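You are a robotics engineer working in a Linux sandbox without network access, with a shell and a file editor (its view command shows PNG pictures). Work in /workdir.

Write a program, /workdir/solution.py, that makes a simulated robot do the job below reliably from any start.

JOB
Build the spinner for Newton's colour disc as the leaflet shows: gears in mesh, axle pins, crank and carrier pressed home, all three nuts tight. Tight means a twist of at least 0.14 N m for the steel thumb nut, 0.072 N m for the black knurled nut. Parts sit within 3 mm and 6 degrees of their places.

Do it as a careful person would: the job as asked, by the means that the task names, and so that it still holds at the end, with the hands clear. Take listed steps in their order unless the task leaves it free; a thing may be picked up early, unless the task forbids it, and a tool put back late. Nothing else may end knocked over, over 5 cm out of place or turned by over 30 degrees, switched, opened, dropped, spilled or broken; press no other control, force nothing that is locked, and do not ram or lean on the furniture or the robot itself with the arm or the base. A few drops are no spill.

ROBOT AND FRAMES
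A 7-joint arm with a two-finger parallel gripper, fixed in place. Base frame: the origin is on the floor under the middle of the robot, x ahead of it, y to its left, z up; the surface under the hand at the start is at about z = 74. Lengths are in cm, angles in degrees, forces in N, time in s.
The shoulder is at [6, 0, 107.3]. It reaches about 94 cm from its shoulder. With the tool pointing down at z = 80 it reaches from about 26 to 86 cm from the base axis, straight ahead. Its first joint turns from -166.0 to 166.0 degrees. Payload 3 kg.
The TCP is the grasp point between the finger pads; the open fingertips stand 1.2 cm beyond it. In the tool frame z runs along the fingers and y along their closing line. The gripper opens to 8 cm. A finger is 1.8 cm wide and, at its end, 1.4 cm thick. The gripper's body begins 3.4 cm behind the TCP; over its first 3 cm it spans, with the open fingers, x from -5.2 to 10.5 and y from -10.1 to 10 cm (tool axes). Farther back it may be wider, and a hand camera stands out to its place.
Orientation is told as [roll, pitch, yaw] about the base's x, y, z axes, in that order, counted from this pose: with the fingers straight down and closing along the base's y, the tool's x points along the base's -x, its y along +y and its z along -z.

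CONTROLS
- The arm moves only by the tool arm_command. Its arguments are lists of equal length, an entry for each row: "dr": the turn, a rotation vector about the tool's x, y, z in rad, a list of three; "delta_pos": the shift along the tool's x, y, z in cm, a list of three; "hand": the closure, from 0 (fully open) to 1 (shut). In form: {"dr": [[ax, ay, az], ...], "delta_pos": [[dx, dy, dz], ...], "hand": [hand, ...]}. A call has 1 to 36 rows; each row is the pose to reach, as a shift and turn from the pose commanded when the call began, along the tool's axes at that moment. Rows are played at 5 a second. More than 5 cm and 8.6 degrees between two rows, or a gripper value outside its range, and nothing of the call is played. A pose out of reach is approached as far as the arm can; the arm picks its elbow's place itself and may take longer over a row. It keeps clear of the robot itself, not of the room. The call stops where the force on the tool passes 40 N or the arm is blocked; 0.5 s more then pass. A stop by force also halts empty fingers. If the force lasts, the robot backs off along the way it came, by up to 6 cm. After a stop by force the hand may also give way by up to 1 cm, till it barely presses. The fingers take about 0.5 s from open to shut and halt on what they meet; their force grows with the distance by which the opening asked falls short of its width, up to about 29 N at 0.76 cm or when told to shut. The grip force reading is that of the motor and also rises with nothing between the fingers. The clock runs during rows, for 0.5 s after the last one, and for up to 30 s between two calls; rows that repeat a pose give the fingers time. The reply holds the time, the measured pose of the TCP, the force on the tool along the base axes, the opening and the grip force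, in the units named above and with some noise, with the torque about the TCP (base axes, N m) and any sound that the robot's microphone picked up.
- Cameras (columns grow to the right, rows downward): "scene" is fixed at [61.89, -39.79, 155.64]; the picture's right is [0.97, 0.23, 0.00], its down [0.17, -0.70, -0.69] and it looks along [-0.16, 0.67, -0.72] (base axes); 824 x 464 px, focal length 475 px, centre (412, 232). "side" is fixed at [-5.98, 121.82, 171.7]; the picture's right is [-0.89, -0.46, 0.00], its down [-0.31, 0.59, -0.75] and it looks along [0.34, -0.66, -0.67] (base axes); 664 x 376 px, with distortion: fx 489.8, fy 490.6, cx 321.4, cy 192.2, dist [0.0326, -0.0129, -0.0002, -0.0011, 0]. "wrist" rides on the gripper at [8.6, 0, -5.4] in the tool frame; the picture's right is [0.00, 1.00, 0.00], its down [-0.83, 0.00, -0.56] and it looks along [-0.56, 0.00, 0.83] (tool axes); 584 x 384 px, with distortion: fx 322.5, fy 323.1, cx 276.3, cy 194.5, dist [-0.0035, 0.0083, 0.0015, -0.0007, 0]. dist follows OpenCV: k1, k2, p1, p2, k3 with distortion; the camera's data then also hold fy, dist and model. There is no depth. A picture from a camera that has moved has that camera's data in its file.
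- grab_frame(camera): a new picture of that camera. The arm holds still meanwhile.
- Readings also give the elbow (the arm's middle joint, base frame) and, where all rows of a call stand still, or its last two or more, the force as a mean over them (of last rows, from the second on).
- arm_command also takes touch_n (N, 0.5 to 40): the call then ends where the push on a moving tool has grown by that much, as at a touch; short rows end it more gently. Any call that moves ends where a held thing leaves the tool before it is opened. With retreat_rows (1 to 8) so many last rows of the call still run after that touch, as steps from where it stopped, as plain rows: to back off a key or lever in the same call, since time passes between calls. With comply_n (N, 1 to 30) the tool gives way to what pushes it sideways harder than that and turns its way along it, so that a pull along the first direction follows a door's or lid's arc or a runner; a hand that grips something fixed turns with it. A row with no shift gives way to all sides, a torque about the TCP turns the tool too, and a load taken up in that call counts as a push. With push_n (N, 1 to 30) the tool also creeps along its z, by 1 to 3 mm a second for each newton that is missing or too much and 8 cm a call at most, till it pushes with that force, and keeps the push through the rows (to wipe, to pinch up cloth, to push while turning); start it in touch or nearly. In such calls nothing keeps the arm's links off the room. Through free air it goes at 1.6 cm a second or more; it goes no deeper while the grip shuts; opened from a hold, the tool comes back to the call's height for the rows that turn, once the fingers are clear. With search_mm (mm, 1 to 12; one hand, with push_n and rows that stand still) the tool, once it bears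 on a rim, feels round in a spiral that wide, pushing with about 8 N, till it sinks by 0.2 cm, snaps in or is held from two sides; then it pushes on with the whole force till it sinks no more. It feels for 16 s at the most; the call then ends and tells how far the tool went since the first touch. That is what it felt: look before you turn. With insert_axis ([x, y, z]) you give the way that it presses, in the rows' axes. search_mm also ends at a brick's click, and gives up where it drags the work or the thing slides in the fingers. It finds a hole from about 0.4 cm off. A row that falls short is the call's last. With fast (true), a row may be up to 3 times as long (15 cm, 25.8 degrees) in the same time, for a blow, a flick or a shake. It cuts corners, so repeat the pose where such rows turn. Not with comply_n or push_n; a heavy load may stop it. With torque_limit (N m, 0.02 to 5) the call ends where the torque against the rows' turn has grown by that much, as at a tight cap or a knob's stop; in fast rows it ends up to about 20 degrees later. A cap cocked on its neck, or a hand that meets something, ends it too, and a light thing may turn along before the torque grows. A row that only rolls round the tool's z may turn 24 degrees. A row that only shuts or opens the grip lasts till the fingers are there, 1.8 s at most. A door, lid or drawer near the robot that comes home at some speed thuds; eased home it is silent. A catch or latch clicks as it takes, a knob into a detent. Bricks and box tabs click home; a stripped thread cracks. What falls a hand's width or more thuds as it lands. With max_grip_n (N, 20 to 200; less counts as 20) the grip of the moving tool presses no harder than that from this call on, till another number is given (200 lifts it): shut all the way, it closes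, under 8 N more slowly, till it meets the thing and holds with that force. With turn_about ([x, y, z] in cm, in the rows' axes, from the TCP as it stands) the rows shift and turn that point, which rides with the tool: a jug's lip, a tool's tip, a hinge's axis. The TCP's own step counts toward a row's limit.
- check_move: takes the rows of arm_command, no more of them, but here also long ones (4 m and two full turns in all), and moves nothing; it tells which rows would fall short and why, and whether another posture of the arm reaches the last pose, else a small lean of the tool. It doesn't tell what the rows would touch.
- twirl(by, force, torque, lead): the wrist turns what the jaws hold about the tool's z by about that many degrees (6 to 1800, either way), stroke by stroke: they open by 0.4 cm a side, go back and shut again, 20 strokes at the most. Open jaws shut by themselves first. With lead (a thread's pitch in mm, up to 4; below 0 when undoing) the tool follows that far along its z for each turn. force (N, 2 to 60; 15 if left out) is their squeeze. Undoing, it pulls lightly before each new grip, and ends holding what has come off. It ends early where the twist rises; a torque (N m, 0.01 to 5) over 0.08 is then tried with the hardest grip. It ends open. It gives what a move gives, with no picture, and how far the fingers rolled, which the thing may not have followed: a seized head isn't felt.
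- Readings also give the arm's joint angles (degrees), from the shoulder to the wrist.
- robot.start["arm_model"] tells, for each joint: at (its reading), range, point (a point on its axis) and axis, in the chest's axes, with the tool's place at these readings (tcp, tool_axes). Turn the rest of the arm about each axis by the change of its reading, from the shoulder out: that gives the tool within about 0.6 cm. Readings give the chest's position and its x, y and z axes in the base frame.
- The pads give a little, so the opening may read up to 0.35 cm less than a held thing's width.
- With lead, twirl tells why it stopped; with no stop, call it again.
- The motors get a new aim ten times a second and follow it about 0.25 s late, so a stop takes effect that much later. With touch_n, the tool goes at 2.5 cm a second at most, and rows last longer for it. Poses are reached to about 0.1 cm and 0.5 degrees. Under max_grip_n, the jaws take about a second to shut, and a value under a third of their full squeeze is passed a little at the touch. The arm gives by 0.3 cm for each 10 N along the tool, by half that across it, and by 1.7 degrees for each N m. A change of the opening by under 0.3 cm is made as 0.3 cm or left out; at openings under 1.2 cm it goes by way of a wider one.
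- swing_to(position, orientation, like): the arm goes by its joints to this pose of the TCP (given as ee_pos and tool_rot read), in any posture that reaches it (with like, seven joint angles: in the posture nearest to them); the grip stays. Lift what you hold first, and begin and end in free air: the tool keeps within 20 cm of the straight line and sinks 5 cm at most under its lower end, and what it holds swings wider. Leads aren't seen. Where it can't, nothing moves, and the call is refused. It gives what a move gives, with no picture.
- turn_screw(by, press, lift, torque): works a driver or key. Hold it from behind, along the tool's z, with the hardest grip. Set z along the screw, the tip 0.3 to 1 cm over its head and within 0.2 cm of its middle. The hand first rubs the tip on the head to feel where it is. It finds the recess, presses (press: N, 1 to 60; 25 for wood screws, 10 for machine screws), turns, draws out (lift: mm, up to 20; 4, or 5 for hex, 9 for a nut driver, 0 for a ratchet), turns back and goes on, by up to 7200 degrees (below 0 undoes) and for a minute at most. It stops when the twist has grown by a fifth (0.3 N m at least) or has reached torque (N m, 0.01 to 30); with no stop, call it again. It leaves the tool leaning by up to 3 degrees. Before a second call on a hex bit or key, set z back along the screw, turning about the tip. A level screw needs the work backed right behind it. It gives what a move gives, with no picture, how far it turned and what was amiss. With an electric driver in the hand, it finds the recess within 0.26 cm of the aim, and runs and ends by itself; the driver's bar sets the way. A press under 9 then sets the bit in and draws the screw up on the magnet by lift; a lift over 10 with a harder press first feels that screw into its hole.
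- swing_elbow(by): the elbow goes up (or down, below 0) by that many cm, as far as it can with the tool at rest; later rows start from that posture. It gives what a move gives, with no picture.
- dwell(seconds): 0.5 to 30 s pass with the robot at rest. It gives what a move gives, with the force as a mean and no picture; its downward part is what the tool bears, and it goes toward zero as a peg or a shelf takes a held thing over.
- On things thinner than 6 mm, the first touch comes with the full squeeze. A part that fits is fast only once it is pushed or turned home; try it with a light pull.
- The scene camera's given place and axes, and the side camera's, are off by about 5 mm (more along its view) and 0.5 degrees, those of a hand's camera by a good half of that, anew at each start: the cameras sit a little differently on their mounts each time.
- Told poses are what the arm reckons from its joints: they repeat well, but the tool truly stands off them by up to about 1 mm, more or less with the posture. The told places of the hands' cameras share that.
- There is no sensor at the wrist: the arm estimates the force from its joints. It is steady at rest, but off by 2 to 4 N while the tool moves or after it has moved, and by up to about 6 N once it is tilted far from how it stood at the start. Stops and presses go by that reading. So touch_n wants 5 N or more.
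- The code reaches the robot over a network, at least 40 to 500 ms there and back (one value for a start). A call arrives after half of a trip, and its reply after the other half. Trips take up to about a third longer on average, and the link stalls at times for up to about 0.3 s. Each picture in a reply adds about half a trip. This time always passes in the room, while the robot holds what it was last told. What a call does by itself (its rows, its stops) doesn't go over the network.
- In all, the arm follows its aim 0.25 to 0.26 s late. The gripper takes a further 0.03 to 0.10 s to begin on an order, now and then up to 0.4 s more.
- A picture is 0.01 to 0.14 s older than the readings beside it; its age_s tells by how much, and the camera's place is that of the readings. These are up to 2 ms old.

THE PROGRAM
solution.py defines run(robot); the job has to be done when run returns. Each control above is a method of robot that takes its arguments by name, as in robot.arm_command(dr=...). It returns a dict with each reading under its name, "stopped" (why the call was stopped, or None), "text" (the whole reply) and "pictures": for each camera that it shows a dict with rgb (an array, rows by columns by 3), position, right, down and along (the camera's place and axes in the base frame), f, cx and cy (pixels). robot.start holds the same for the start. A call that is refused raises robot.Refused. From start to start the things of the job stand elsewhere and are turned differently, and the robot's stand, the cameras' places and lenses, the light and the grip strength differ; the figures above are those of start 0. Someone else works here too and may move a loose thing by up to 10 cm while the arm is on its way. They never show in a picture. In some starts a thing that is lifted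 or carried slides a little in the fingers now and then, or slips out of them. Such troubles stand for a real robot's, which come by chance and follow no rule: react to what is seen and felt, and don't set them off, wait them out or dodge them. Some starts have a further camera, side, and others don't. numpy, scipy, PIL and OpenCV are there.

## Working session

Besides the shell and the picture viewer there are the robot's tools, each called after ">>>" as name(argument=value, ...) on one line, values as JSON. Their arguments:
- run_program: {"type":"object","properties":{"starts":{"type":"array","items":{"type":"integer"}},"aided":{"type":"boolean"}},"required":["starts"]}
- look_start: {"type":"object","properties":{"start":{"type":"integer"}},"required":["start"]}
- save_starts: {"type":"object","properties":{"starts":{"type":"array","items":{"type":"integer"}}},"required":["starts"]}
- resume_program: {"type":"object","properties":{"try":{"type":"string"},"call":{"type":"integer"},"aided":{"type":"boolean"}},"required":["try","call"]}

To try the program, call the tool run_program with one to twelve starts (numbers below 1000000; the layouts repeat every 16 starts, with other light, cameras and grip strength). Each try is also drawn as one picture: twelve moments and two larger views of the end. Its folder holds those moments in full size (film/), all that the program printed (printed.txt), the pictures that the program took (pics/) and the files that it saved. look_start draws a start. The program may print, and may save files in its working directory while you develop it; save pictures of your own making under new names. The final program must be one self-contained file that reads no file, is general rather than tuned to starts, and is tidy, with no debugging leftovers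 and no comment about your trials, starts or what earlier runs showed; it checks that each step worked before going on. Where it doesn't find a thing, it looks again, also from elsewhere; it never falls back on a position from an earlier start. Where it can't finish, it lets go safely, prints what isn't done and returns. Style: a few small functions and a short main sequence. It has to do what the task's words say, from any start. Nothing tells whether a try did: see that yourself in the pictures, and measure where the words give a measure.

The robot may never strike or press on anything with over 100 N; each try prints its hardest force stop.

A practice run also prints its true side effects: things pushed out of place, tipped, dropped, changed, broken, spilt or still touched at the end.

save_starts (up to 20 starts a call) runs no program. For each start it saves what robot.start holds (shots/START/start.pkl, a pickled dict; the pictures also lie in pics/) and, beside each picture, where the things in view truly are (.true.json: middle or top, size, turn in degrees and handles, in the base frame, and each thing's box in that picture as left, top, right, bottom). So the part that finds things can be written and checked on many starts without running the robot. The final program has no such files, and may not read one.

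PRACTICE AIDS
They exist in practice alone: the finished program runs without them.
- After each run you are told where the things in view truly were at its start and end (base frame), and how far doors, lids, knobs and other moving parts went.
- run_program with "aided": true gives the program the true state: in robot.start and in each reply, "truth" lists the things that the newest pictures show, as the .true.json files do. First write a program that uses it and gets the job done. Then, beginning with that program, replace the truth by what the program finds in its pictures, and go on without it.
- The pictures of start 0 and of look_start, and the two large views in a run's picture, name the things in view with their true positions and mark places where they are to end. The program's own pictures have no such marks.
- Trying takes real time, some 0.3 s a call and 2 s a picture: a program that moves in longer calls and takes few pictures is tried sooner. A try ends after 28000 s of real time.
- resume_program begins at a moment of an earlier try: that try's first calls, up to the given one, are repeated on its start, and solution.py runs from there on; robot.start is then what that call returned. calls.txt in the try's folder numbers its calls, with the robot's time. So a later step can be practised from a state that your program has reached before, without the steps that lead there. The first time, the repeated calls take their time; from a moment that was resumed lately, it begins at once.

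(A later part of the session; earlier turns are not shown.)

```bash
cd /workdir && wc -l src/*.py && cat src/a_model.py
```

```text
  301 src/a_model.py
  242 src/b_vision.py
  194 src/c_arm.py
  871 src/d_job.py
   66 src/z_debug.py
 1674 total
"""Builds the spinner for Newton's colour disc, step by step as the leaflet shows.

Lengths are in cm, angles in degrees. A place is (x, y, yaw) in the robot's base frame.
Heights of parts are counted from the top of the board or base that they stand on.
"""
import copy
import functools
import itertools
from dataclasses import dataclass

import cv2
import numpy as np
from scipy import ndimage
from scipy.optimize import least_squares
from scipy.spatial import KDTree
from scipy.spatial.transform import Rotation

TABLE_Z = 74.0
BOARD_Z = TABLE_Z + 2.2
BASE_Z = TABLE_Z + 2.7
FINGERTIP = 1.25            # beyond the TCP
UP = np.array([0.0, 0.0, 1.0])


class Trouble(Exception):
    """The job can't go on."""


class Mishap(Trouble):
    """A step went wrong and can be tried anew."""


# ---------------------------------------------------------------- shapes of the kit

def turned(points, yaw):
    """Points (x, y or x, y, z) turned about the vertical."""
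    out = np.array(points, float)
    c, s = np.cos(np.radians(yaw)), np.sin(np.radians(yaw))
    out[..., :2] = out[..., :2] @ np.array([[c, s], [-s, c]])
    return out


def at(place, points, z=0.0):
    """Points (x, y, z) of a thing's own frame in the base frame."""
    return turned(points, place[2]) + [place[0], place[1], z]


def wrap(angle, period=360.0):
    return (angle + period / 2) % period - period / 2


def ring(radius, z, x=0.0, y=0.0):
    """An outline is an array of rows: a point and the direction of the edge there."""
    a = np.linspace(0, 2 * np.pi, int(np.clip(50 * radius, 16, 90)), endpoint=False)
    return np.c_[x + radius * np.cos(a), y + radius * np.sin(a), z + 0 * a, -np.sin(a), np.cos(a), 0 * a]


def line(start, end, step=0.3):
    start, way = np.array(start, float), np.subtract(end, start)
    count = max(2, int(np.linalg.norm(way) / step))
    points = start + way * (np.arange(count)[:, None] + 0.5) / count
    return np.c_[points, np.tile(way / np.linalg.norm(way), (count, 1))]


def box(half_x, half_y, z, y=0.0, step=0.3):
    corners = [(-half_x, y - half_y, z), (half_x, y - half_y, z), (half_x, y + half_y, z), (-half_x, y + half_y, z)]
    return np.vstack([line(corners[k - 1], corners[k], step) for k in range(4)])


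def teeth(count, z):
    """The flanks of a gear's teeth, with a tooth along x."""
    pitch = 0.1 * count
    foot = 0.175 if count > 20 else 0.135
    flanks = np.vstack([line((pitch + r0, side * w0, z), (pitch + r1, side * w1, z), 0.1) for side in (-1, 1)
                        for r0, w0, r1, w1 in ((-0.2, foot, 0.0, 0.13), (0.0, 0.13, 0.14, 0.07))])
    return np.vstack([np.c_[turned(flanks[:, :3], a), turned(flanks[:, 3:], a)] for a in np.arange(count) * 360 / count])


GREY, WOOD, GREEN = (130, 132, 130), (155, 120, 85), (38, 60, 50)
BLACK, STEEL, WHITE, BRASS = (38, 37, 40), (115, 115, 118), (175, 172, 170), (135, 105, 40)
RED, ORANGE, YELLOW, BLUE, MOTLEY = (145, 40, 36), (190, 98, 36), (165, 130, 30), (34, 60, 115), (90, 80, 90)
STUD_X, SPINDLE_X, PIN_X = 11.0, 6.06, 2.02


@dataclass
class Face:
    """What a thing shows from above."""
    z: float
    outline: np.ndarray
    skin: np.ndarray            # points that show its colour
    colour: tuple
    period: float = 0.0         # the turn after which it repeats
    skirt: np.ndarray = None    # the lower rim of its wall
    bore: float = 0.0
    gaps = None                 # lines along which it has no edge
    blur = 0.0                  # the size of details that are to be overlooked

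    def seen_from(self, eye):
        """The outline, with the side of the lower rim that faces an eye in the thing's own frame."""
        if self.skirt is None:
            return self.outline
        rim = self.skirt[:, :2]
        return np.vstack([self.outline, self.skirt[((eye[:2] - rim) * rim).sum(1) > 0]])


def round_face(z, radius, bore, wall, colour):
    outline = np.vstack([ring(radius, z), ring(bore, z)]) if bore else ring(radius, z)
    return Face(z, outline, ring((radius + max(bore, 0.3)) / 2, z), colour, 0, ring(radius, z - wall) if wall else None, bore)


def gear_face(count, z, wall, colour):
    return Face(z, teeth(count, z), ring(0.1 * count - 0.45, z), colour, 360 / count, teeth(count, z - wall) if wall else None)


def bridge_face(z):
    holes = [ring(r, z, side * x) for side in (-1, 1) for x, r in ((PIN_X, 0.32), (SPINDLE_X, 0.63), (STUD_X, 0.33))]
    skin = np.vstack([line((-12, y, z), (12, y, z), 1.0) for y in (-1, 1)])
    return Face(z, np.vstack([box(12.3, 1.4, z)] + holes), skin, STEEL, 180)


def crank_face(z):
    nose = ring(0.88, z)
    sides = [line((-3.6, y, z), (0, y, z), 0.2) for y in (-0.88, 0.88)]
    return Face(z, np.vstack([nose[nose[:, 0] > 0]] + sides), line((-2.2, 0, z), (0.5, 0, z)), RED, 360, ring(0.88, 0))


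def disc_face(z):
    hub = round_face(z, 1.15, 0.3, 0, BLACK)
    return Face(z, np.vstack([hub.outline, ring(4.9, z - 0.87)]), hub.skin, BLACK)


@dataclass(eq=False)
class Plate:
    """A board or the base."""
    name: str
    half: tuple         # half its length and width
    z: float            # its top in the base frame
    colour: tuple
    handles: list       # the studs or pegs (x, y, width, height of the TCP) by which it can be slid
    marks: tuple = ()   # outlines printed on it
    patches: tuple = ()  # and their colours (x, y, radius, colour)

    @property
    def face(self):
        skin = box(self.half[0] - 0.6, self.half[1] - 0.3, 0, step=1.0)
        return Face(0, np.vstack([box(*self.half, 0, step=0.5), *self.marks]), skin, self.colour)

    @property
    def top(self):
        """Points all over its top."""
        x, y = np.meshgrid(*[np.linspace(-h, h, int(2 * h) + 1) for h in self.half])
        return np.c_[x.ravel(), y.ravel(), 0 * x.ravel()]

    def gap(self, place, points):
        """The least distance of points (x, y) from the plate at a place; 0 where one is over it."""
        return np.linalg.norm(np.maximum(abs(turned(points - place[:2], -place[2])) - self.half, 0), axis=-1).min()


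BASE = Plate("base", (14, 6), BASE_Z, GREEN, [(-STUD_X, 0, 0.6, 3.7), (STUD_X, 0, 0.6, 3.7)],
             (box(5.0, 0.91, 0, y=-4.59, step=0.2), *(ring(r, 0, x) for x in (-SPINDLE_X, SPINDLE_X) for r in (1.03, 1.52))),
             ((-SPINDLE_X, 0, 1.4, RED), (SPINDLE_X, 0, 1.4, WHITE), *((x, -4.6, 0.9, (160, 135, 80)) for x in np.arange(-4, 4.1, 0.5))))
GEAR_BOARD = Plate("gear board", (13, 14), BOARD_Z, WOOD, [(0, -2, 2.4, 1.45)])
NUT_BOARD = Plate("nut board", (12.5, 14), BOARD_Z, WOOD, [(-3, -4, 0.5, 1.45)])
PLATES = [BASE, GEAR_BOARD, NUT_BOARD]
STUDS = [(-STUD_X, 0.3, 0, 6.6), (STUD_X, 0.3, 0, 6.6)]


@dataclass(eq=False)
class Part:
    name: str
    board: Plate
    home: tuple         # its place on the board
    face: Face
    bulk: list          # the upright cylinders (x, radius, bottom, top) that it fills
    width: float        # where it is gripped
    grip_z: float       # the height of the TCP in the grip
    seat: tuple         # its place along the base, and how much higher it sits there than on the board
    travel: float       # the way from first touch to seat

    @property
    def bottom(self):
        return self.bulk[0][2]

    @property
    def top(self):
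        return max(top for x, _, _, top in self.bulk if abs(x) < 1)

    @property
    def body(self):
        """Points all over it."""
        return np.vstack(solids(self.bulk, (0, 0, 0), 0))

    def poses(self):
        """The ways in which it can rest on a floor, upright first."""
        return [Pose(self, *way) for way in [(0, [self.grip_z]), *FALLS.get(self.name, [])]]


def gear(name, home, colour, seat, travel):
    return Part(name, GEAR_BOARD, home, gear_face(28, 1.6, 0.8, colour), [(0, 3, 0.8, 1.6), (0, 1.4, 1.6, 2.7)], 2.65, 2.97, seat, travel)


def spindle(name, home, face, radius, grip_z, seat):
    bulk = [(0, 0.4, -1.7, 0), (0, 0.7, 0, face.z - 0.85), (0, radius, face.z - 0.85, face.z), (0, 0.4, face.z, 7.6)]
    return Part(name, GEAR_BOARD, home, face, bulk, 0.8, grip_z, (seat, 0), 1.7)


PINS = [Part("axle pin", GEAR_BOARD, (x, -10.5), round_face(1.2, 0.7, 0, 1.2, STEEL),
             [(0, 0.3, -1.6, 0), (0, 0.7, 0, 1.2), (0, 0.3, 1.2, 5.15)], 0.6, 2.55, (seat, 0), 1.6)
        for x, seat in ((-3.5, PIN_X), (-9.5, -PIN_X))]
DISC_SPINDLE = spindle("disc spindle", (9, -10.5), gear_face(12, 2.05, 0.85, WHITE), 1.4, 4.7, SPINDLE_X)
SPACER = Part("spacer", GEAR_BOARD, (2.5, -10.5), round_face(0.95, 0.7, 0.33, 0.95, ORANGE), [(0, 0.7, 0, 1)], 1.4, 1.4, (-PIN_X, 1.2), 3.95)
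BLUE_GEAR = gear("blue gear", (8.5, -3), BLUE, (PIN_X, 0.4), 3.95)
YELLOW_GEAR = gear("yellow gear", (0, -2), YELLOW, (-PIN_X, 1.4), 2.95)
CRANK_SPINDLE = spindle("crank spindle", (-8.5, -3), gear_face(28, 3.95, 0.85, RED), 3.0, 5.4, -SPINDLE_X)
PILLARS = [Part("pillar", NUT_BOARD, (x, -4), round_face(4.6, 0.8, 0.33, 4.6, BLACK), [(0, 0.8, 0, 4.6)], 1.6, 3.7, (seat, 0), 6.6)
           for x, seat in ((-9, STUD_X), (-3, -STUD_X))]
BRIDGE = Part("bridge", GEAR_BOARD, (0, 8.5), bridge_face(1.6), [(x, 1.5, 1.0, 1.6) for x in np.linspace(-11, 11, 15)],
              2.8, 1.6, (0, 3.6), 3.0)
BUSHES = [Part("bush", NUT_BOARD, (x, -4), round_face(1.35, 1.0, 0.41, 0.8, BRASS), [(0, 0.6, 0, 0.55), (0, 1, 0.55, 1.35)],
               2.0, 1.92, (seat, 4.65), 2.95) for x, seat in ((3, SPINDLE_X), (9, -SPINDLE_X))]
THUMB_NUTS = [Part("thumb nut", NUT_BOARD, (x, -10.5), round_face(1.38, 1.1, 0.32, 1.38, STEEL), [(0, 1.1, 0, 1.4)],
                   2.2, 1.65, (seat, 5.2), 1.4) for x, seat in ((-9, STUD_X), (-3, -STUD_X))]
CRANK = Part("crank", NUT_BOARD, (-6.4, 3.5), crank_face(2.05),
             [(0, 0.9, 0, 2.05), *((x, 0.89, 1.3, 2.05) for x in (-1.2, -2.4, -3.5)), (-3.5, 0.8, 2.05, 4.5)], 1.8, 2.0, (-SPINDLE_X, 6.2), 1.4)
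CARRIER = Part("carrier", NUT_BOARD, (-7.5, 10), round_face(2.2, 1.7, 0, 0.6, WHITE),
               [(0, 0.9, 0, 1.6), (0, 1.7, 1.6, 2.2), (0, 0.3, 2.2, 4.7)], 0.55, 3.55, (SPINDLE_X, 6.2), 1.4)
DISC = Part("colour disc", NUT_BOARD, (5.5, 7), disc_face(2.18), [(0, 5, 1.0, 1.3), (0, 1.15, 1.3, 2.2)],
            2.3, 2.65, (SPINDLE_X, 7.4), 2.5)
BLACK_NUT = Part("black nut", NUT_BOARD, (6, -10.5), round_face(1.38, 1.3, 0.32, 1.38, BLACK), [(0, 1.3, 0, 1.4)],
                 2.6, 1.65, (SPINDLE_X, 9.6), 1.4)
PARTS = [*PINS, DISC_SPINDLE, SPACER, BLUE_GEAR, YELLOW_GEAR, CRANK_SPINDLE, *PILLARS, BRIDGE, *BUSHES, *THUMB_NUTS,
         CRANK, CARRIER, DISC, BLACK_NUT]
MATES = {BLUE_GEAR: (DISC_SPINDLE, DISC_SPINDLE.face), YELLOW_GEAR: (BLUE_GEAR, gear_face(12, 2.7, 0, BLUE)),
         CRANK_SPINDLE: (YELLOW_GEAR, gear_face(12, 2.7, 0, YELLOW))}
# how parts come to rest after a fall: the angle by which they are tipped over, and where along the axis they are gripped then
FALLS = {"axle pin": [(96, [2.4, 4.4, 3.7])],
         "disc spindle": [(100, [3.6, 4.8, 6.1])],
         "spacer": [(90, [0.8])],
         "blue gear": [(180, [1.2])],
         "yellow gear": [(180, [1.2])],
         "crank spindle": [(62, [5.6, 6.1]), (125, [5.6, 6.1])],
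         "pillar": [(90, [2.3, 1.0, 3.1])],
         "bush": [(90, [1.1]), (54, [1.1]), (180, [0.9])],
         "thumb nut": [(90, [1.1])],
         "crank": [(21, [1.9], 180), (90, [3.4], 90, -3.5), (90, [3.4], -90, -3.5), (146, [1.2])],
         "carrier": [(63, [3.55]), (119, [1.9])],
         "black nut": [(90, [1.1])]}


class Pose:
    """The face of a part that is spun about its axis and tipped over towards x; its origin is on the floor, under the first grip."""

    def __init__(self, part, tip, grips, spin=0, grip_x=0):
        self.part, self.tip, self.colour = part, tip, part.face.colour
        self.axes = Rotation.from_euler("zy", [spin, tip], degrees=True).as_matrix()
        self.grips = np.array([(grip_x, 0, z) for z in grips])
        self.width = 2 * max(r for x, r, low, top in part.bulk if x == grip_x and low <= grips[0] <= top) if tip else part.width
        self.lift = -((part.body - self.grips[0]) @ self.axes[2]).min()
        self.z = self.lift if tip else part.face.z - part.bottom
        self.by_face = not tip and part not in (*PINS, *MATES)
        self.period = 360 if tip % 180 else part.face.period * self.by_face
        self.blur = 0.28 * (part in (BLUE_GEAR, YELLOW_GEAR))
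        self.outline = self.seen_from(np.array([0, 1, 100]))
        x, radius, bottom, top = max(part.bulk, key=lambda cylinder: cylinder[1])
        wall = np.vstack([ring(0.8 * radius, z)[:, :3] for z in np.linspace(bottom, top, 5)[1:-1]])
        self.skin = self.laid(part.face.skin if self.by_face else wall[wall[:, :2] @ self.axes[2, :2] > -0.01] + [x, 0, 0])
        beyond = [line((0, y, end + 0.4 * way), (0, y, end + 2.4 * way), 0.2)
                  for y in (-0.25, 0.25) for end, way in ((part.bottom, -1), (part.top, 1))]
        self.gaps = self.laid(np.vstack(beyond)) if part.bottom < 0 and not self.by_face else None

    def laid(self, rows):
        """Points or outline rows of the upright part, in this pose."""
        points = (rows[..., :3] - self.grips[0]) @ self.axes.T + self.lift * UP
        return np.c_[points, rows[:, 3:] @ self.axes.T] if rows.shape[-1] > 3 else points

    def seen_from(self, eye):
        """The walls and rims that an eye sees; on a shaft it is the edges of the gleam that show, on a gear the pitch circle."""
        part, sight = self.part, (eye - self.z * UP) @ self.axes
        if self.by_face:
            return self.laid(part.face.seen_from(sight))
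        sight /= np.linalg.norm(sight)
        across = np.cross(UP, sight) / np.linalg.norm(sight[:2])
        bulk = [(x, min(radius, 2.8), bottom, top) for x, radius, bottom, top in part.bulk]
        rows = [ring(part.face.bore, part.top if sight[2] > 0 else part.bottom)] if part.face.bore and abs(sight[2]) > 0.3 else []
        for x, radius, bottom, top in bulk:
            aside = across * radius * (0.6 if radius < 0.5 else 1)
            rows += [line([x, 0, bottom] + side * aside, [x, 0, top] + side * aside, 0.15) for side in (-1, 1)]
            for rim, facing in ((ring(radius, bottom, x), sight[2] < 0), (ring(radius, top, x), sight[2] > 0)):
                rows.append(rim[facing | (np.cross(rim[:, 3:], UP) @ sight > 0)][::2])
        rows = np.vstack(rows)
        xs, ys, zs = np.moveaxis(rows[:, None, :3] + np.linspace(0.1, 6, 30)[:, None] * sight, -1, 0)
        hidden = [(np.hypot(xs - x, ys) < radius) & (bottom < zs) & (zs < top) for x, radius, bottom, top in bulk if radius > 0.5]
        return self.laid(rows[~np.any(hidden, axis=(0, 2))])


def solids(bulk, place, z):
    """For each cylinder of a thing at its place, points on its rims, wall and top."""
    return [np.vstack([at(place, ring(r, height, x)[::3, :3], z)
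                       for r, height in [(radius / 2, top)] + [(radius, h) for h in np.linspace(bottom, top, 6)]])
            for x, radius, bottom, top in bulk]
```

```bash
cd /workdir && cat src/b_vision.py
```

```text
# ---------------------------------------------------------------- seeing

def balanced(image):
    """The picture without its colour cast, which is taken from its greyer half."""
    rgb = image[::4, ::4].reshape(-1, 3)
    rgb = rgb[(rgb.min(1) > 45) & (rgb.max(1) < 250)]
    if len(rgb) < 100:
        return image
    ratios = rgb / rgb.mean(1, keepdims=True)
    greys = ratios[np.ptp(ratios, axis=1) < 0.25]
    return image / np.median(greys, axis=0) if len(greys) > 100 else image


class View:
    """A picture with its camera; mount is the camera's offset (shift, turn) from its told place."""

    def __init__(self, picture, mount=np.zeros(6)):
        self.image = balanced(picture["rgb"].astype(np.float32))
        self.lens = np.array([[picture["f"], 0, picture["cx"]], [0, picture.get("fy", picture["f"]), picture["cy"]], [0, 0, 1]])
        self.dist = np.array(picture.get("dist", np.zeros(5)), float)
        self.told_axes = Rotation.from_matrix(np.array([picture[k] for k in ("right", "down", "along")]).T).as_matrix()
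        self.told_origin = np.array(picture["position"], float)
        self.clear = np.ones(self.image.shape[:2], np.uint8)
        self.set_mount(mount)

    def behind(self, bodies):
        """The same view, without what these convex bodies hide."""
        view = copy.copy(self)
        view.clear = self.clear.copy()
        for points in bodies:
            hull = cv2.convexHull(self.pixels(points).astype(np.int32))
            cv2.fillConvexPoly(view.clear, hull, 0)
            cv2.polylines(view.clear, [hull], True, 0, 7)
        return view

    def set_mount(self, mount):
        self.axes = self.told_axes @ Rotation.from_rotvec(mount[3:6]).as_matrix()
        self.origin = self.told_origin + self.told_axes @ mount[:3]

    def pixels(self, points):
        q = (np.asarray(points, float) - self.origin) @ self.axes
        x, y = (np.clip(q[..., k] / np.maximum(q[..., 2], 1e-3), -2, 2) for k in (0, 1))
        k1, k2, p1, p2 = self.dist[:4]
        r = np.minimum(x * x + y * y, 2)
        gain = 1 + k1 * r + k2 * r * r
        x, y = x * gain + 2 * p1 * x * y + p2 * (r + 2 * x * x), y * gain + p1 * (r + 2 * y * y) + 2 * p2 * x * y
        return np.stack([x, y], -1) * np.diag(self.lens)[:2] + self.lens[:2, 2]

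    def sees(self, pixels, margin=1.0):
        size = np.array(self.image.shape[1::-1])
        column, row = np.moveaxis(np.clip(pixels, 0, size - 1).astype(int), -1, 0)
        return np.all((pixels > margin) & (pixels < size - 1 - margin), axis=-1) & (self.clear[row, column] > 0)

    def outline(self, face, place, z):
        return face.seen_from(turned(self.origin - [*place[:2], z], -place[2]))

    def share(self, outline, place, z):
        """How much of an outline is in sight."""
        return self.sees(self.pixels(at(place, outline[:, :3], z))).mean()

    def colours(self, pixels):
        return cv2.remap(self.image, pixels.astype(np.float32), None, cv2.INTER_LINEAR, borderMode=cv2.BORDER_REPLICATE)

    def from_above(self, centre, z, half, step):
        """The level plane at height z round a centre, as a picture with columns along x and rows along y."""
        ticks = np.arange(-round(half / step), round(half / step) + 1) * step
        x, y = np.meshgrid(centre[0] + ticks, centre[1] + ticks)
        pixels = self.pixels(np.stack([x, y, z + 0 * x], -1))
        return self.colours(pixels), self.sees(pixels), ticks


def tints(rgb):
    """Brightness and two colour contrasts, with strong colours toned down."""
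    r, g, b = np.moveaxis(np.log(np.asarray(rgb, np.float32) + 12), -1, 0)
    return np.stack([0.25 * (r + g + b), np.tanh(4 * (r - g)), np.tanh(3 * (g - b))], -1)


def plate_sketch(plate, patches, step):
    """A plate with patches of colour (x, y, radius, colour) and a margin of table, as seen from above."""
    x, y = np.meshgrid(*[np.arange(-round((h + 2) / step), round((h + 2) / step) + 1) * step for h in plate.half])
    sketch = np.where(((abs(x) < plate.half[0]) & (abs(y) < plate.half[1]))[..., None], plate.colour, GREY)
    for px, py, radius, colour in patches:
        sketch[np.hypot(x - px, y - py) < radius] = colour
    return cv2.GaussianBlur(tints(sketch), (0, 0), 1.0)


def spot_plate(view, plate, patches, centre, half, yaws=range(0, 360, 5), step=0.6):
    """The rough place of a plate in a view, and how well it matches (0 to 1)."""
    top, seen, _ = view.from_above(centre, plate.z, half, step / 2)
    top[~seen] = np.median(view.image, axis=(0, 1))
    top = cv2.GaussianBlur(tints(top), (0, 0), 1.5)[::2, ::2]
    sketch, middle = plate_sketch(plate, patches, step), (len(top) - 1) / 2
    best = (np.r_[centre[:2], 0], 0.0)
    for yaw in yaws:
        level = cv2.warpAffine(top, cv2.getRotationMatrix2D((middle, middle), float(yaw), 1), top.shape[:2])
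        _, score, _, corner = cv2.minMaxLoc(cv2.matchTemplate(level, sketch, cv2.TM_CCOEFF_NORMED))
        if score > best[1]:
            offset = (corner + (np.array(sketch.shape[1::-1]) - 1) / 2 - middle) * step
            best = (np.r_[centre[:2] + turned(offset, yaw), yaw], score)
    return best


def stamp(points, weights, step):
    """Weighted points (x, y) as a filter kernel."""
    half = int(np.abs(points).max() / step) + 2
    kernel = np.zeros((2 * half + 1, 2 * half + 1), np.float32)
    cells = np.rint(points / step).astype(int) + half
    np.add.at(kernel, (cells[:, 1], cells[:, 0]), weights / len(points))
    return kernel


def edge_field(top, blur):
    """For each cell the doubled direction of its colour edge as a vector, of length 1 at a clear edge."""
    soft = cv2.GaussianBlur(np.log(top + 15), (0, 0), max(blur, 0.9))
    gx, gy = (cv2.Sobel(soft, cv2.CV_32F, *order) / 8 for order in ((1, 0), (0, 1)))
    power = (gx * gx + gy * gy).sum(-1) + 0.04 ** 2
    return (gy * gy - gx * gx).sum(-1) / power, -2 * (gx * gy).sum(-1) / power


def face_scores(view, face, z, centre, half, step, yaws, least_share):
    """For each turn, how well a face matches in each cell round a centre, when its part stands at height z.

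    What is hidden of the face does not count against it as long as some share of it is in sight."""
    level = z + face.z
    top, seen, _ = view.from_above(centre, level, half, step)
    seen = seen.astype(np.float32)
    field = [part * seen for part in edge_field(top, face.blur / step)]
    likeness = np.exp(-((tints(top) - tints(face.colour)) ** 2 * np.float32([1.2, 2.5, 2.5])).sum(-1)) * seen

    def flat(points, yaw):
        """Where points of the face appear in the level plane, from its centre."""
        rays = at((*centre[:2], yaw), points, z) - view.origin
        return (view.origin + rays * (level - view.origin[2]) / rays[:, 2:])[:, :2] - centre[:2]

    def mean(points, *terms):
        """For each cell, the mean over the points in sight round it of some pictures, each with its weights."""
        share, *sums = (cv2.filter2D(image, -1, stamp(points, weights, step)) for image, weights in ((seen, 1.0), *terms))
        return sum(sums) / np.maximum(share, least_share)

    def along(outline, yaw):
        """For each cell, how well edges run along an outline that is centred there."""
        points = flat(outline[:, :3], yaw)
        dx, dy = (flat(outline[:, :3] + 0.01 * outline[:, 3:], yaw) - points).T
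        return mean(points, *zip(field, (np.cos(2 * np.arctan2(dy, dx)), np.sin(2 * np.arctan2(dy, dx)))))

    def score(yaw):
        edges = along(view.outline(face, (*centre[:2], yaw), z), yaw) - (0 if face.gaps is None else np.maximum(along(face.gaps, yaw), 0))
        return edges * np.sqrt(np.clip(mean(flat(face.skin[:, :3], yaw), (likeness, 1.0)), 0, 1))
    return np.array([score(yaw) for yaw in yaws], np.float32)


def match_face(views, face, z, centre, reach, yaws):
    """The place within reach of a centre at which a face matches best in some views, and its score."""
    half = reach + np.abs(face.outline[:, :2]).max() + 2
    pixel = np.linalg.norm(views[0].origin - [*centre[:2], z + face.z]) / views[0].lens[0, 0]
    step = min(max(pixel, half / 170), 0.15)
    scores = sum(face_scores(view, face, z, centre, half, step, yaws, 0.75 if isinstance(face, Pose) else 0.4) for view in views) / len(views)
    ticks = (np.arange(scores.shape[1]) - scores.shape[1] // 2) * step
    scores[:, np.hypot(*np.meshgrid(ticks, ticks)) > reach] = -1
    turn, row, column = np.unravel_index(scores.argmax(), scores.shape)
    return np.array([centre[0] + ticks[column], centre[1] + ticks[row], yaws[turn]]), float(scores[turn, row, column])


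def nearest_edges(view, outline, place, z, window):
    """For each outline point: the strongest edge across it within a window of pixels, the normal, and if there is one."""
    points = at(place, outline[:, :3], z)
    pixels = view.pixels(points)
    along = view.pixels(points + 0.01 * turned(outline[:, 3:], place[2])) - pixels
    along /= np.linalg.norm(along, axis=1, keepdims=True) + 1e-12
    across = np.c_[along[:, 1], -along[:, 0]]
    offsets = np.arange(-window - 2, window + 2.01, 0.25)
    grid = pixels[:, None] + across[:, None] * offsets[None, :, None]
    profile = sum(view.colours(grid + k * along[:, None]) for k in (-0.7, 0, 0.7)) / 3
    slope = 4 * np.linalg.norm(ndimage.gaussian_filter1d(profile, 2.5, axis=1, order=1), axis=2)[:, 7:-7]
    peak, rows = slope[:, 1:-1].argmax(1) + 1, np.arange(len(points))
    before, here, after = (slope[rows, peak + k] for k in (-1, 0, 1))
    shift = offsets[7:-7][peak] + 0.25 * np.clip((before - after) / np.minimum(2 * (before - 2 * here + after), -1e-6), -1, 1)
    good = (here >= np.maximum(before, after)) & (here > 3) & view.sees(pixels, window + 2)
    return pixels + across * shift[:, None], across, good


def misfit(view, outline, place, z, edges):
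    pixels, across, good = edges
    return ((view.pixels(at(place, outline[:, :3], z)) - pixels) * across).sum(1)[good]


def fit_outline(view, outline, place, z, windows=(2, 1.5)):
    """A place refined on the edges of an outline, and the share of what is in sight of it that lies on edges."""
    place = np.array(place, float)
    for window in windows:
        edges, start = nearest_edges(view, outline, place, z, window), place
        place = least_squares(lambda p: np.r_[misfit(view, outline, p, z, edges), (p - start) * [1, 1, 0.2]],
                              start, loss="cauchy", f_scale=window / 4).x
    hits = np.sum(abs(misfit(view, outline, place, z, edges)) < 0.8)
    return place, float(hits / len(outline) / max(view.share(outline, place, z), 0.2))


def yaws_of(face, yaw, spread):
    """The turns to try for a face: those within a spread of the expected one that look different."""
    spread = min(spread, face.period / 2)
    return yaw + np.linspace(-spread, spread, 1 + 2 * int(spread / (3.5 if face.period == 30 else 1.5)))


def find_face(view, face, z, place, reach, spread=15):
    """The exact place of a face near an expected one, and its score."""
    found, score = match_face([view], face, z, place, reach, yaws_of(face, place[2], spread))
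    return fit_outline(view, view.outline(face, found, z), found, z)[0], score


def find_rise(view, face, z, place, rises, spread):
    """How much higher than expected a face stands over its place; with its exact place there, and its score."""
    tries = [(*match_face([view], face, z + rise, place, 0.16, yaws_of(face, place[2], spread)), rise) for rise in rises]
    found, score, rise = max(tries, key=lambda t: t[1] - 0.03 * abs(t[2]))
    found = fit_outline(view, view.outline(face, found, z + rise), found, z + rise)[0]
    sight = np.r_[found[:2], z + rise + face.z] - view.origin
    back = (found - place)[:2] @ sight[:2] / (sight[:2] @ sight[:2])
    return rise - back * sight[2], found - [*(back * sight[:2]), 0], score


def find_plate(view, plate, place, reach, turn):
    """The exact place of a plate within a reach and a turn of an expected one, and the share of its outline found."""
    if reach:
        place = match_face([view], plate.face, plate.z, place, reach, place[2] + np.arange(-turn, turn + 0.1, 0.5))[0]
    return fit_outline(view, plate.face.outline, place, plate.z, (3, 2, 1.5))


def fit_mount(views, place):
    """The hand camera's offset and the base's place that agree best with views of the bare base."""
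    outline, guess = BASE.face.outline, np.r_[np.zeros(6), place]
    edges = [nearest_edges(v, outline, find_plate(v, BASE, place, 1.5, 3)[0], BASE_Z, 1.5) for v in views]

    def errors(values, scale):
        for view in views:
            view.set_mount(values[:6])
        pixels = np.concatenate([misfit(v, outline, values[6:], BASE_Z, e) for v, e in zip(views, edges)])
        return np.r_[scale * np.arctan(pixels / scale), values[:3] / 0.5, values[3:6] / 0.005]
    for scale in (10, 1.5, 0.4):
        fit = least_squares(errors, guess, x_scale="jac", args=(scale,))
        guess = fit.x
    return guess[:6], guess[6:], float(np.median(abs(fit.fun)))
```

```bash
cd /workdir && cat src/c_arm.py src/z_debug.py build.sh
```

```text
# ---------------------------------------------------------------- moving

FINGERS_DOWN = np.diag([-1.0, 1.0, -1.0])
STIFFNESS = 25.0            # N for each cm that the arm gives upward
GIVE = 0.015                # and cm for each N that it gives sideways
REACH = 79.0                # from the shoulder, level, with the fingers down
WRIST_TURNS = (-100, 188)   # the hand's yaw against its bearing from the shoulder
LOOK_Z = TABLE_Z + 15.5     # the empty hand clears everything here
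CARRY_Z = TABLE_Z + 20.0    # and here a held part does


def tool_axes(yaw, lean=0.0):
    """The tool's axes; with a lean above 0 the fingers point towards the camera's side."""
    return Rotation.from_euler("xyz", [0, lean, yaw], degrees=True).as_matrix() @ FINGERS_DOWN


def heading(yaw):
    return turned([1.0, 0.0, 0.0], yaw)


def hand_boxes(opening):
    """One half of the hand as boxes in its own axes: finger, body, the block behind it, camera, bracket and wrist."""
    gap = opening / 2
    return np.array([[(-0.9, gap, -0.7), (0.9, gap + 1.4, FINGERTIP)], [(-1.1, gap, -3.5), (1.1, gap + 2.4, -0.7)],
                     [(-2.1, 0, -6), (2.1, 10.2, -3.4)], [(-3, 0, -12), (3, 10.4, -6)], [(-5.2, 0, -8.2), (0, 1.7, -4.7)],
                     [(7.2, 0, -8.5), (10.9, 1.5, -4.8)], [(0, 0, -10), (8, 0.7, -6.5)], [(-5, 0, -25), (5, 5, -12)]])


def clearance(points, tcp, axes, opening):
    """The least distance from points to the hand."""
    boxes, local = hand_boxes(opening), (points - tcp) @ axes
    local[:, 1] = abs(local[:, 1])
    beyond = np.maximum(np.maximum(boxes[:, None, 0] - local, local - boxes[:, None, 1]), 0)
    return np.linalg.norm(beyond, axis=2).min()


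class Arm:
    """The robot's arm, moved by absolute poses: a position, a yaw and a lean."""

    def __init__(self, robot):
        self.robot = robot
        self.shoulder = np.add(robot.start["chest position"], robot.start["arm_model"]["point"][0])
        self.hand = 0.0
        self.mount = np.zeros(6)
        self.heard = ""     # since the last grip
        self.read(robot.start)
        self.aim_here()

    def read(self, reply):
        self.reply = reply
        self.position = np.array(reply["ee_pos"], float)
        self.axes = Rotation.from_euler("xyz", reply["tool_rot"], degrees=True).as_matrix() @ FINGERS_DOWN
        self.force = np.array(reply["wrist_force"], float)
        self.opening = reply["opening"]
        self.heard += "".join(row for row in reply["text"].splitlines() if row.startswith("heard"))

    def aim_here(self):
        """Takes the measured pose as the commanded one."""
        self.aim, self.aim_axes = self.position.copy(), self.axes.copy()
        _, lean, yaw = self.reply["tool_rot"]
        self.yaw, self.lean = self.unwound(yaw, self.position), lean if abs(lean) > 3 else 0.0

    def distance(self, position):
        return np.hypot(position[0] - self.shoulder[0], position[1] - self.shoulder[1])

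    def bearing(self, position):
        return np.degrees(np.arctan2(position[1] - self.shoulder[1], position[0] - self.shoulder[0]))

    def unwound(self, yaw, position):
        """The same yaw, counted so that the wrist gets there without passing its stop."""
        middle = self.bearing(position) + np.mean(WRIST_TURNS)
        return middle + wrap(yaw - middle)

    def turns_to(self, yaw, position):
        return WRIST_TURNS[0] <= self.unwound(yaw, position) - self.bearing(position) <= WRIST_TURNS[1]

    def call(self, control, **arguments):
        try:
            self.read(control(**arguments))
        except self.robot.Refused as refusal:
            raise Mishap(f"a move was refused: {refusal}") from None

    def play(self, rows, **options):
        """Plays rows (x, y, z, yaw, lean); tells whether they ran to their end."""
        self.call(self.robot.arm_command,
                  dr=[Rotation.from_matrix(self.aim_axes.T @ tool_axes(*row[3:])).as_rotvec().tolist() for row in rows],
                  delta_pos=[((row[:3] - self.aim) @ self.aim_axes).tolist() for row in rows],
                  hand=[self.hand] * len(rows), **options)
        stopped, end = self.reply["stopped"], rows[-1]
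        if stopped and ("row's line" not in stopped or end[3] != self.yaw):
            self.aim_here()
            return False
        way = end[:3] - self.aim
        self.aim = self.aim + way * (((self.position - self.aim) @ way) / max(way @ way, 1e-9) if stopped else 1)
        self.aim_axes, (self.yaw, self.lean) = tool_axes(*end[3:]), end[3:]
        if "push_n" in options:
            self.aim[2] = self.position[2] - self.force[2] / STIFFNESS
        return not stopped

    def rows_to(self, start, position, yaw=None, lean=None, step=4.0):
        """Rows on the straight way from one pose to another, so many cm apart."""
        end = np.r_[position, start[3] if yaw is None else self.unwound(yaw, position), start[4] if lean is None else lean]
        count = int(max(np.linalg.norm(end[:3] - start[:3]) / step, np.linalg.norm(end[3:] - start[3:]) / 7.5)) + 1
        return [start + (end - start) * k / count for k in range(1, count + 1)]

    @property
    def pose(self):
        return np.r_[self.aim, self.yaw, self.lean]

    def follow(self, rows, **options):
        """Plays any number of rows, in calls that turn by less than half a turn."""
        while rows:
            count = len(list(itertools.takewhile(lambda row: abs(row[3] - self.yaw) < 170, rows[:36])))
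            if not self.play(rows[:count], **options):
                return False
            rows = rows[count:]
        return True

    def move(self, position, yaw=None, lean=None, step=4.0, **options):
        """Goes straight to a pose; tells whether it got there without a stop."""
        return self.follow(self.rows_to(self.pose, position, yaw, lean, step), **options)

    def travel(self, rows):
        """Follows rows through free air."""
        if self.distance(rows[-1]) > REACH + 1.2:
            raise Mishap("the place is out of reach")
        if not self.follow(rows):
            raise Mishap("the arm was stopped on its way: " + self.reply["stopped"])
        self.settle(0.25)

    def hop(self, position, yaw=None, lean=None):
        """Goes to a pose by level and upright ways, crossing at the greater height."""
        height = max(min(self.aim[2], CARRY_Z), position[2])
        rows = self.rows_to(self.pose, np.r_[self.aim[:2], height], step=3)
        rows += self.rows_to(rows[-1], np.r_[position[:2], height], yaw, lean)
        self.travel(rows + self.rows_to(rows[-1], position, step=3))

    def settle(self, tolerance=0.035):
        """Corrects what friction and earlier contacts leave between the commanded and the measured pose."""
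        wanted, axes = self.pose, tool_axes(self.yaw, self.lean)
        for _ in range(4):
            miss = (wanted[:3] - self.position) * [1, 1, 0.5]
            if np.linalg.norm(miss) < tolerance and Rotation.from_matrix(axes @ self.axes.T).magnitude() < 0.004 + tolerance / 30:
                break
            self.aim, self.aim_axes = self.position.copy(), self.axes.copy()
            turn = Rotation.from_matrix(axes @ self.axes.T).magnitude()
            if np.linalg.norm(wanted[:3] - self.aim) > 4 or turn > 0.13:
                self.aim_here()
                raise Mishap("the arm did not reach its pose")
            self.play([wanted])

    def push(self, force, rows, **options):
        """Presses straight down with a force through some rows."""
        return self.follow(rows, push_n=force, insert_axis=(-UP @ self.aim_axes).tolist(), **options)

    def roll(self, angle, step=22, **options):
        """Rolls the upright hand on the spot; tells whether it got round without a stop."""
        calls = int(abs(angle) / 160) + 1
        count = int(abs(angle) / calls / step) + 1
        turns = np.outer(np.arange(1, count + 1), [0, 0, 0, angle / calls / count, 0])
        return all(self.play(self.pose + turns, **options) for _ in range(calls))

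    def twirl(self, **options):
        """Lets the wrist screw on what the fingers hold; gives why it stopped."""
        self.call(self.robot.twirl, **options)
        self.aim_here()
        self.open_to(self.opening)
        return self.reply["stopped"] or ""

    def ease(self):
        """Takes the push off what the hand bears on."""
        if self.force[2] > 5:
            self.move(self.aim + UP * self.force[2] / STIFFNESS, step=0.5)
            self.aim[2] = self.position[2]

    def open_to(self, width):
        """Sets the opening for the next move."""
        self.hand = float(np.clip(1 - width / 8, 0, 1))

    def grip(self, width):
        self.open_to(width)
        self.play([self.pose])
        self.heard = ""

    def holds(self, width):
        return self.hand == 1 and abs(self.opening - width + 0.1) < 0.33

    def look(self):
        """A picture of the hand camera, without what the fingers hide."""
        view = View(self.robot.grab_frame(camera="wrist")["pictures"]["wrist"], self.mount)
        corners = [np.array(list(itertools.product(*finger.T))) for finger in hand_boxes(self.opening)[:2]]
        return view.behind([self.position + (points * [1, side, 1]) @ self.axes.T for points in corners for side in (-1, 1)])


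np.set_printoptions(precision=2, suppress=True, linewidth=200)
import pickle as _pk, base64 as _b64
_LOG = open("log.txt", "w")
_N = [0]
def LOG(*a):
    print(*[round(x, 2) if isinstance(x, float) else x for x in a], file=_LOG, flush=True)
def SAID(arm):
    skip = ('time_s','ee_pos','tool_rot','wrist_force','wrist_torque','opening','finger_force','joint angles','elbow',"joints allow a turn about the tool's z of",'chest position','chest axes','mean force','mean torque')
    t = " | ".join(l for l in arm.reply["text"].split("\n") if l.split(":")[0] not in skip)
    for a, b in (("the force on the tool changed by as much as was asked; the commanded pose now lies on the row's line, as far along as the tool got", "touch"), ("; the commanded pose is now the measured one", " [meas]"), ("the tool went since the first touch", "went"), ("stopped in row", "stop")):
        t = t.replace(a, b)
    return f"#{_N[0]} t={arm.reply['time_s']} {t}"
def TRUTH(bench, part):
    names = {"spacer": "orange spacer", "blue gear": "blue double gear", "yellow gear": "yellow double gear", "bridge": "bridge bar", "bush": "flanged bush", "thumb nut": "steel thumb nut", "crank": "red crank"}
    things = bench.arm.reply.get("truth") or getattr(bench.robot, "last_truth", None) or []
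    things = things.get("things", []) if isinstance(things, dict) else things
    return " TRUE " + " ".join(f"{t['centre']} tilt {t['tilt']}" for t in things if names.get(part.name, part.name) in t["name"]) if things else ""
Hold.__repr__ = lambda s: f"hold({s.offset},{s.below:.2f},{s.turn:.1f})"
class _Counted:
    def __init__(s, r): s._r = r; s.start = r.start; s.Refused = r.Refused; s.last_truth = None
    def __getattr__(s, k):
        f = getattr(s._r, k)
        def call(**kw):
            _N[0] += 1
            out = f(**kw)
            if k == "grab_frame": s.last_truth = out.get("truth")
            return out
        return call
def _enc(x):
    if isinstance(x, Part): return ("P", PARTS.index(x)) if x in PARTS else ("N", x.name)
    if isinstance(x, Plate): return ("L", PLATES.index(x))
    if isinstance(x, dict): return {_enc(k): _enc(v) for k, v in x.items()}
    if isinstance(x, list): return [_enc(v) for v in x]
    if isinstance(x, Hold): return ("H", _enc(dict(x.__dict__)))
    return x
def _dec(x):
    if isinstance(x, tuple) and len(x) == 2 and isinstance(x[0], str) and x[0] == "P": return PARTS[x[1]]
    if isinstance(x, tuple) and len(x) == 2 and isinstance(x[0], str) and x[0] == "H": return Hold(**_dec(x[1]))
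    if isinstance(x, tuple) and len(x) == 2 and isinstance(x[0], str) and x[0] == "L": return PLATES[x[1]]
    if isinstance(x, dict): return {_dec(k): _dec(v) for k, v in x.items()}
    if isinstance(x, list): return [_dec(v) for v in x]
    return x
def MARK(bench, name):
    st = dict(n=_N[0], bench={k: _enc(v) for k, v in bench.__dict__.items() if k not in ("robot", "arm", "views")},
              arm={k: v for k, v in bench.arm.__dict__.items() if k not in ("robot", "reply")})
    _pk.dump(st, open(f"state_{_N[0]:04d}.pkl", "wb"))
    LOG(f"== {name} #{_N[0]} t={bench.arm.reply['time_s']}")
def RESTORE(robot, blob):
    st = _pk.loads(_b64.b64decode(blob))
    _N[0] = st["n"]
    bench = Bench.__new__(Bench); arm = Arm.__new__(Arm)
    bench.robot = arm.robot = _Counted(robot); bench.arm = arm
    bench.__dict__.update({k: _dec(v) for k, v in st["bench"].items()}); arm.__dict__.update(st["arm"])
    arm.reply = robot.start
    return bench
_run, _fit = run, fit
def fit(bench, part):
    MARK(bench, part.name)
    return _fit(bench, part)
def run(robot):
    try:
        _run(_Counted(robot))
    except Exception:
        import traceback; LOG(traceback.format_exc()[-1500:]); print("CRASH")
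cat src/a_model.py src/b_vision.py src/c_arm.py src/d_job.py src/z_debug.py $1 > solution.py; python3 -m py_compile solution.py
```

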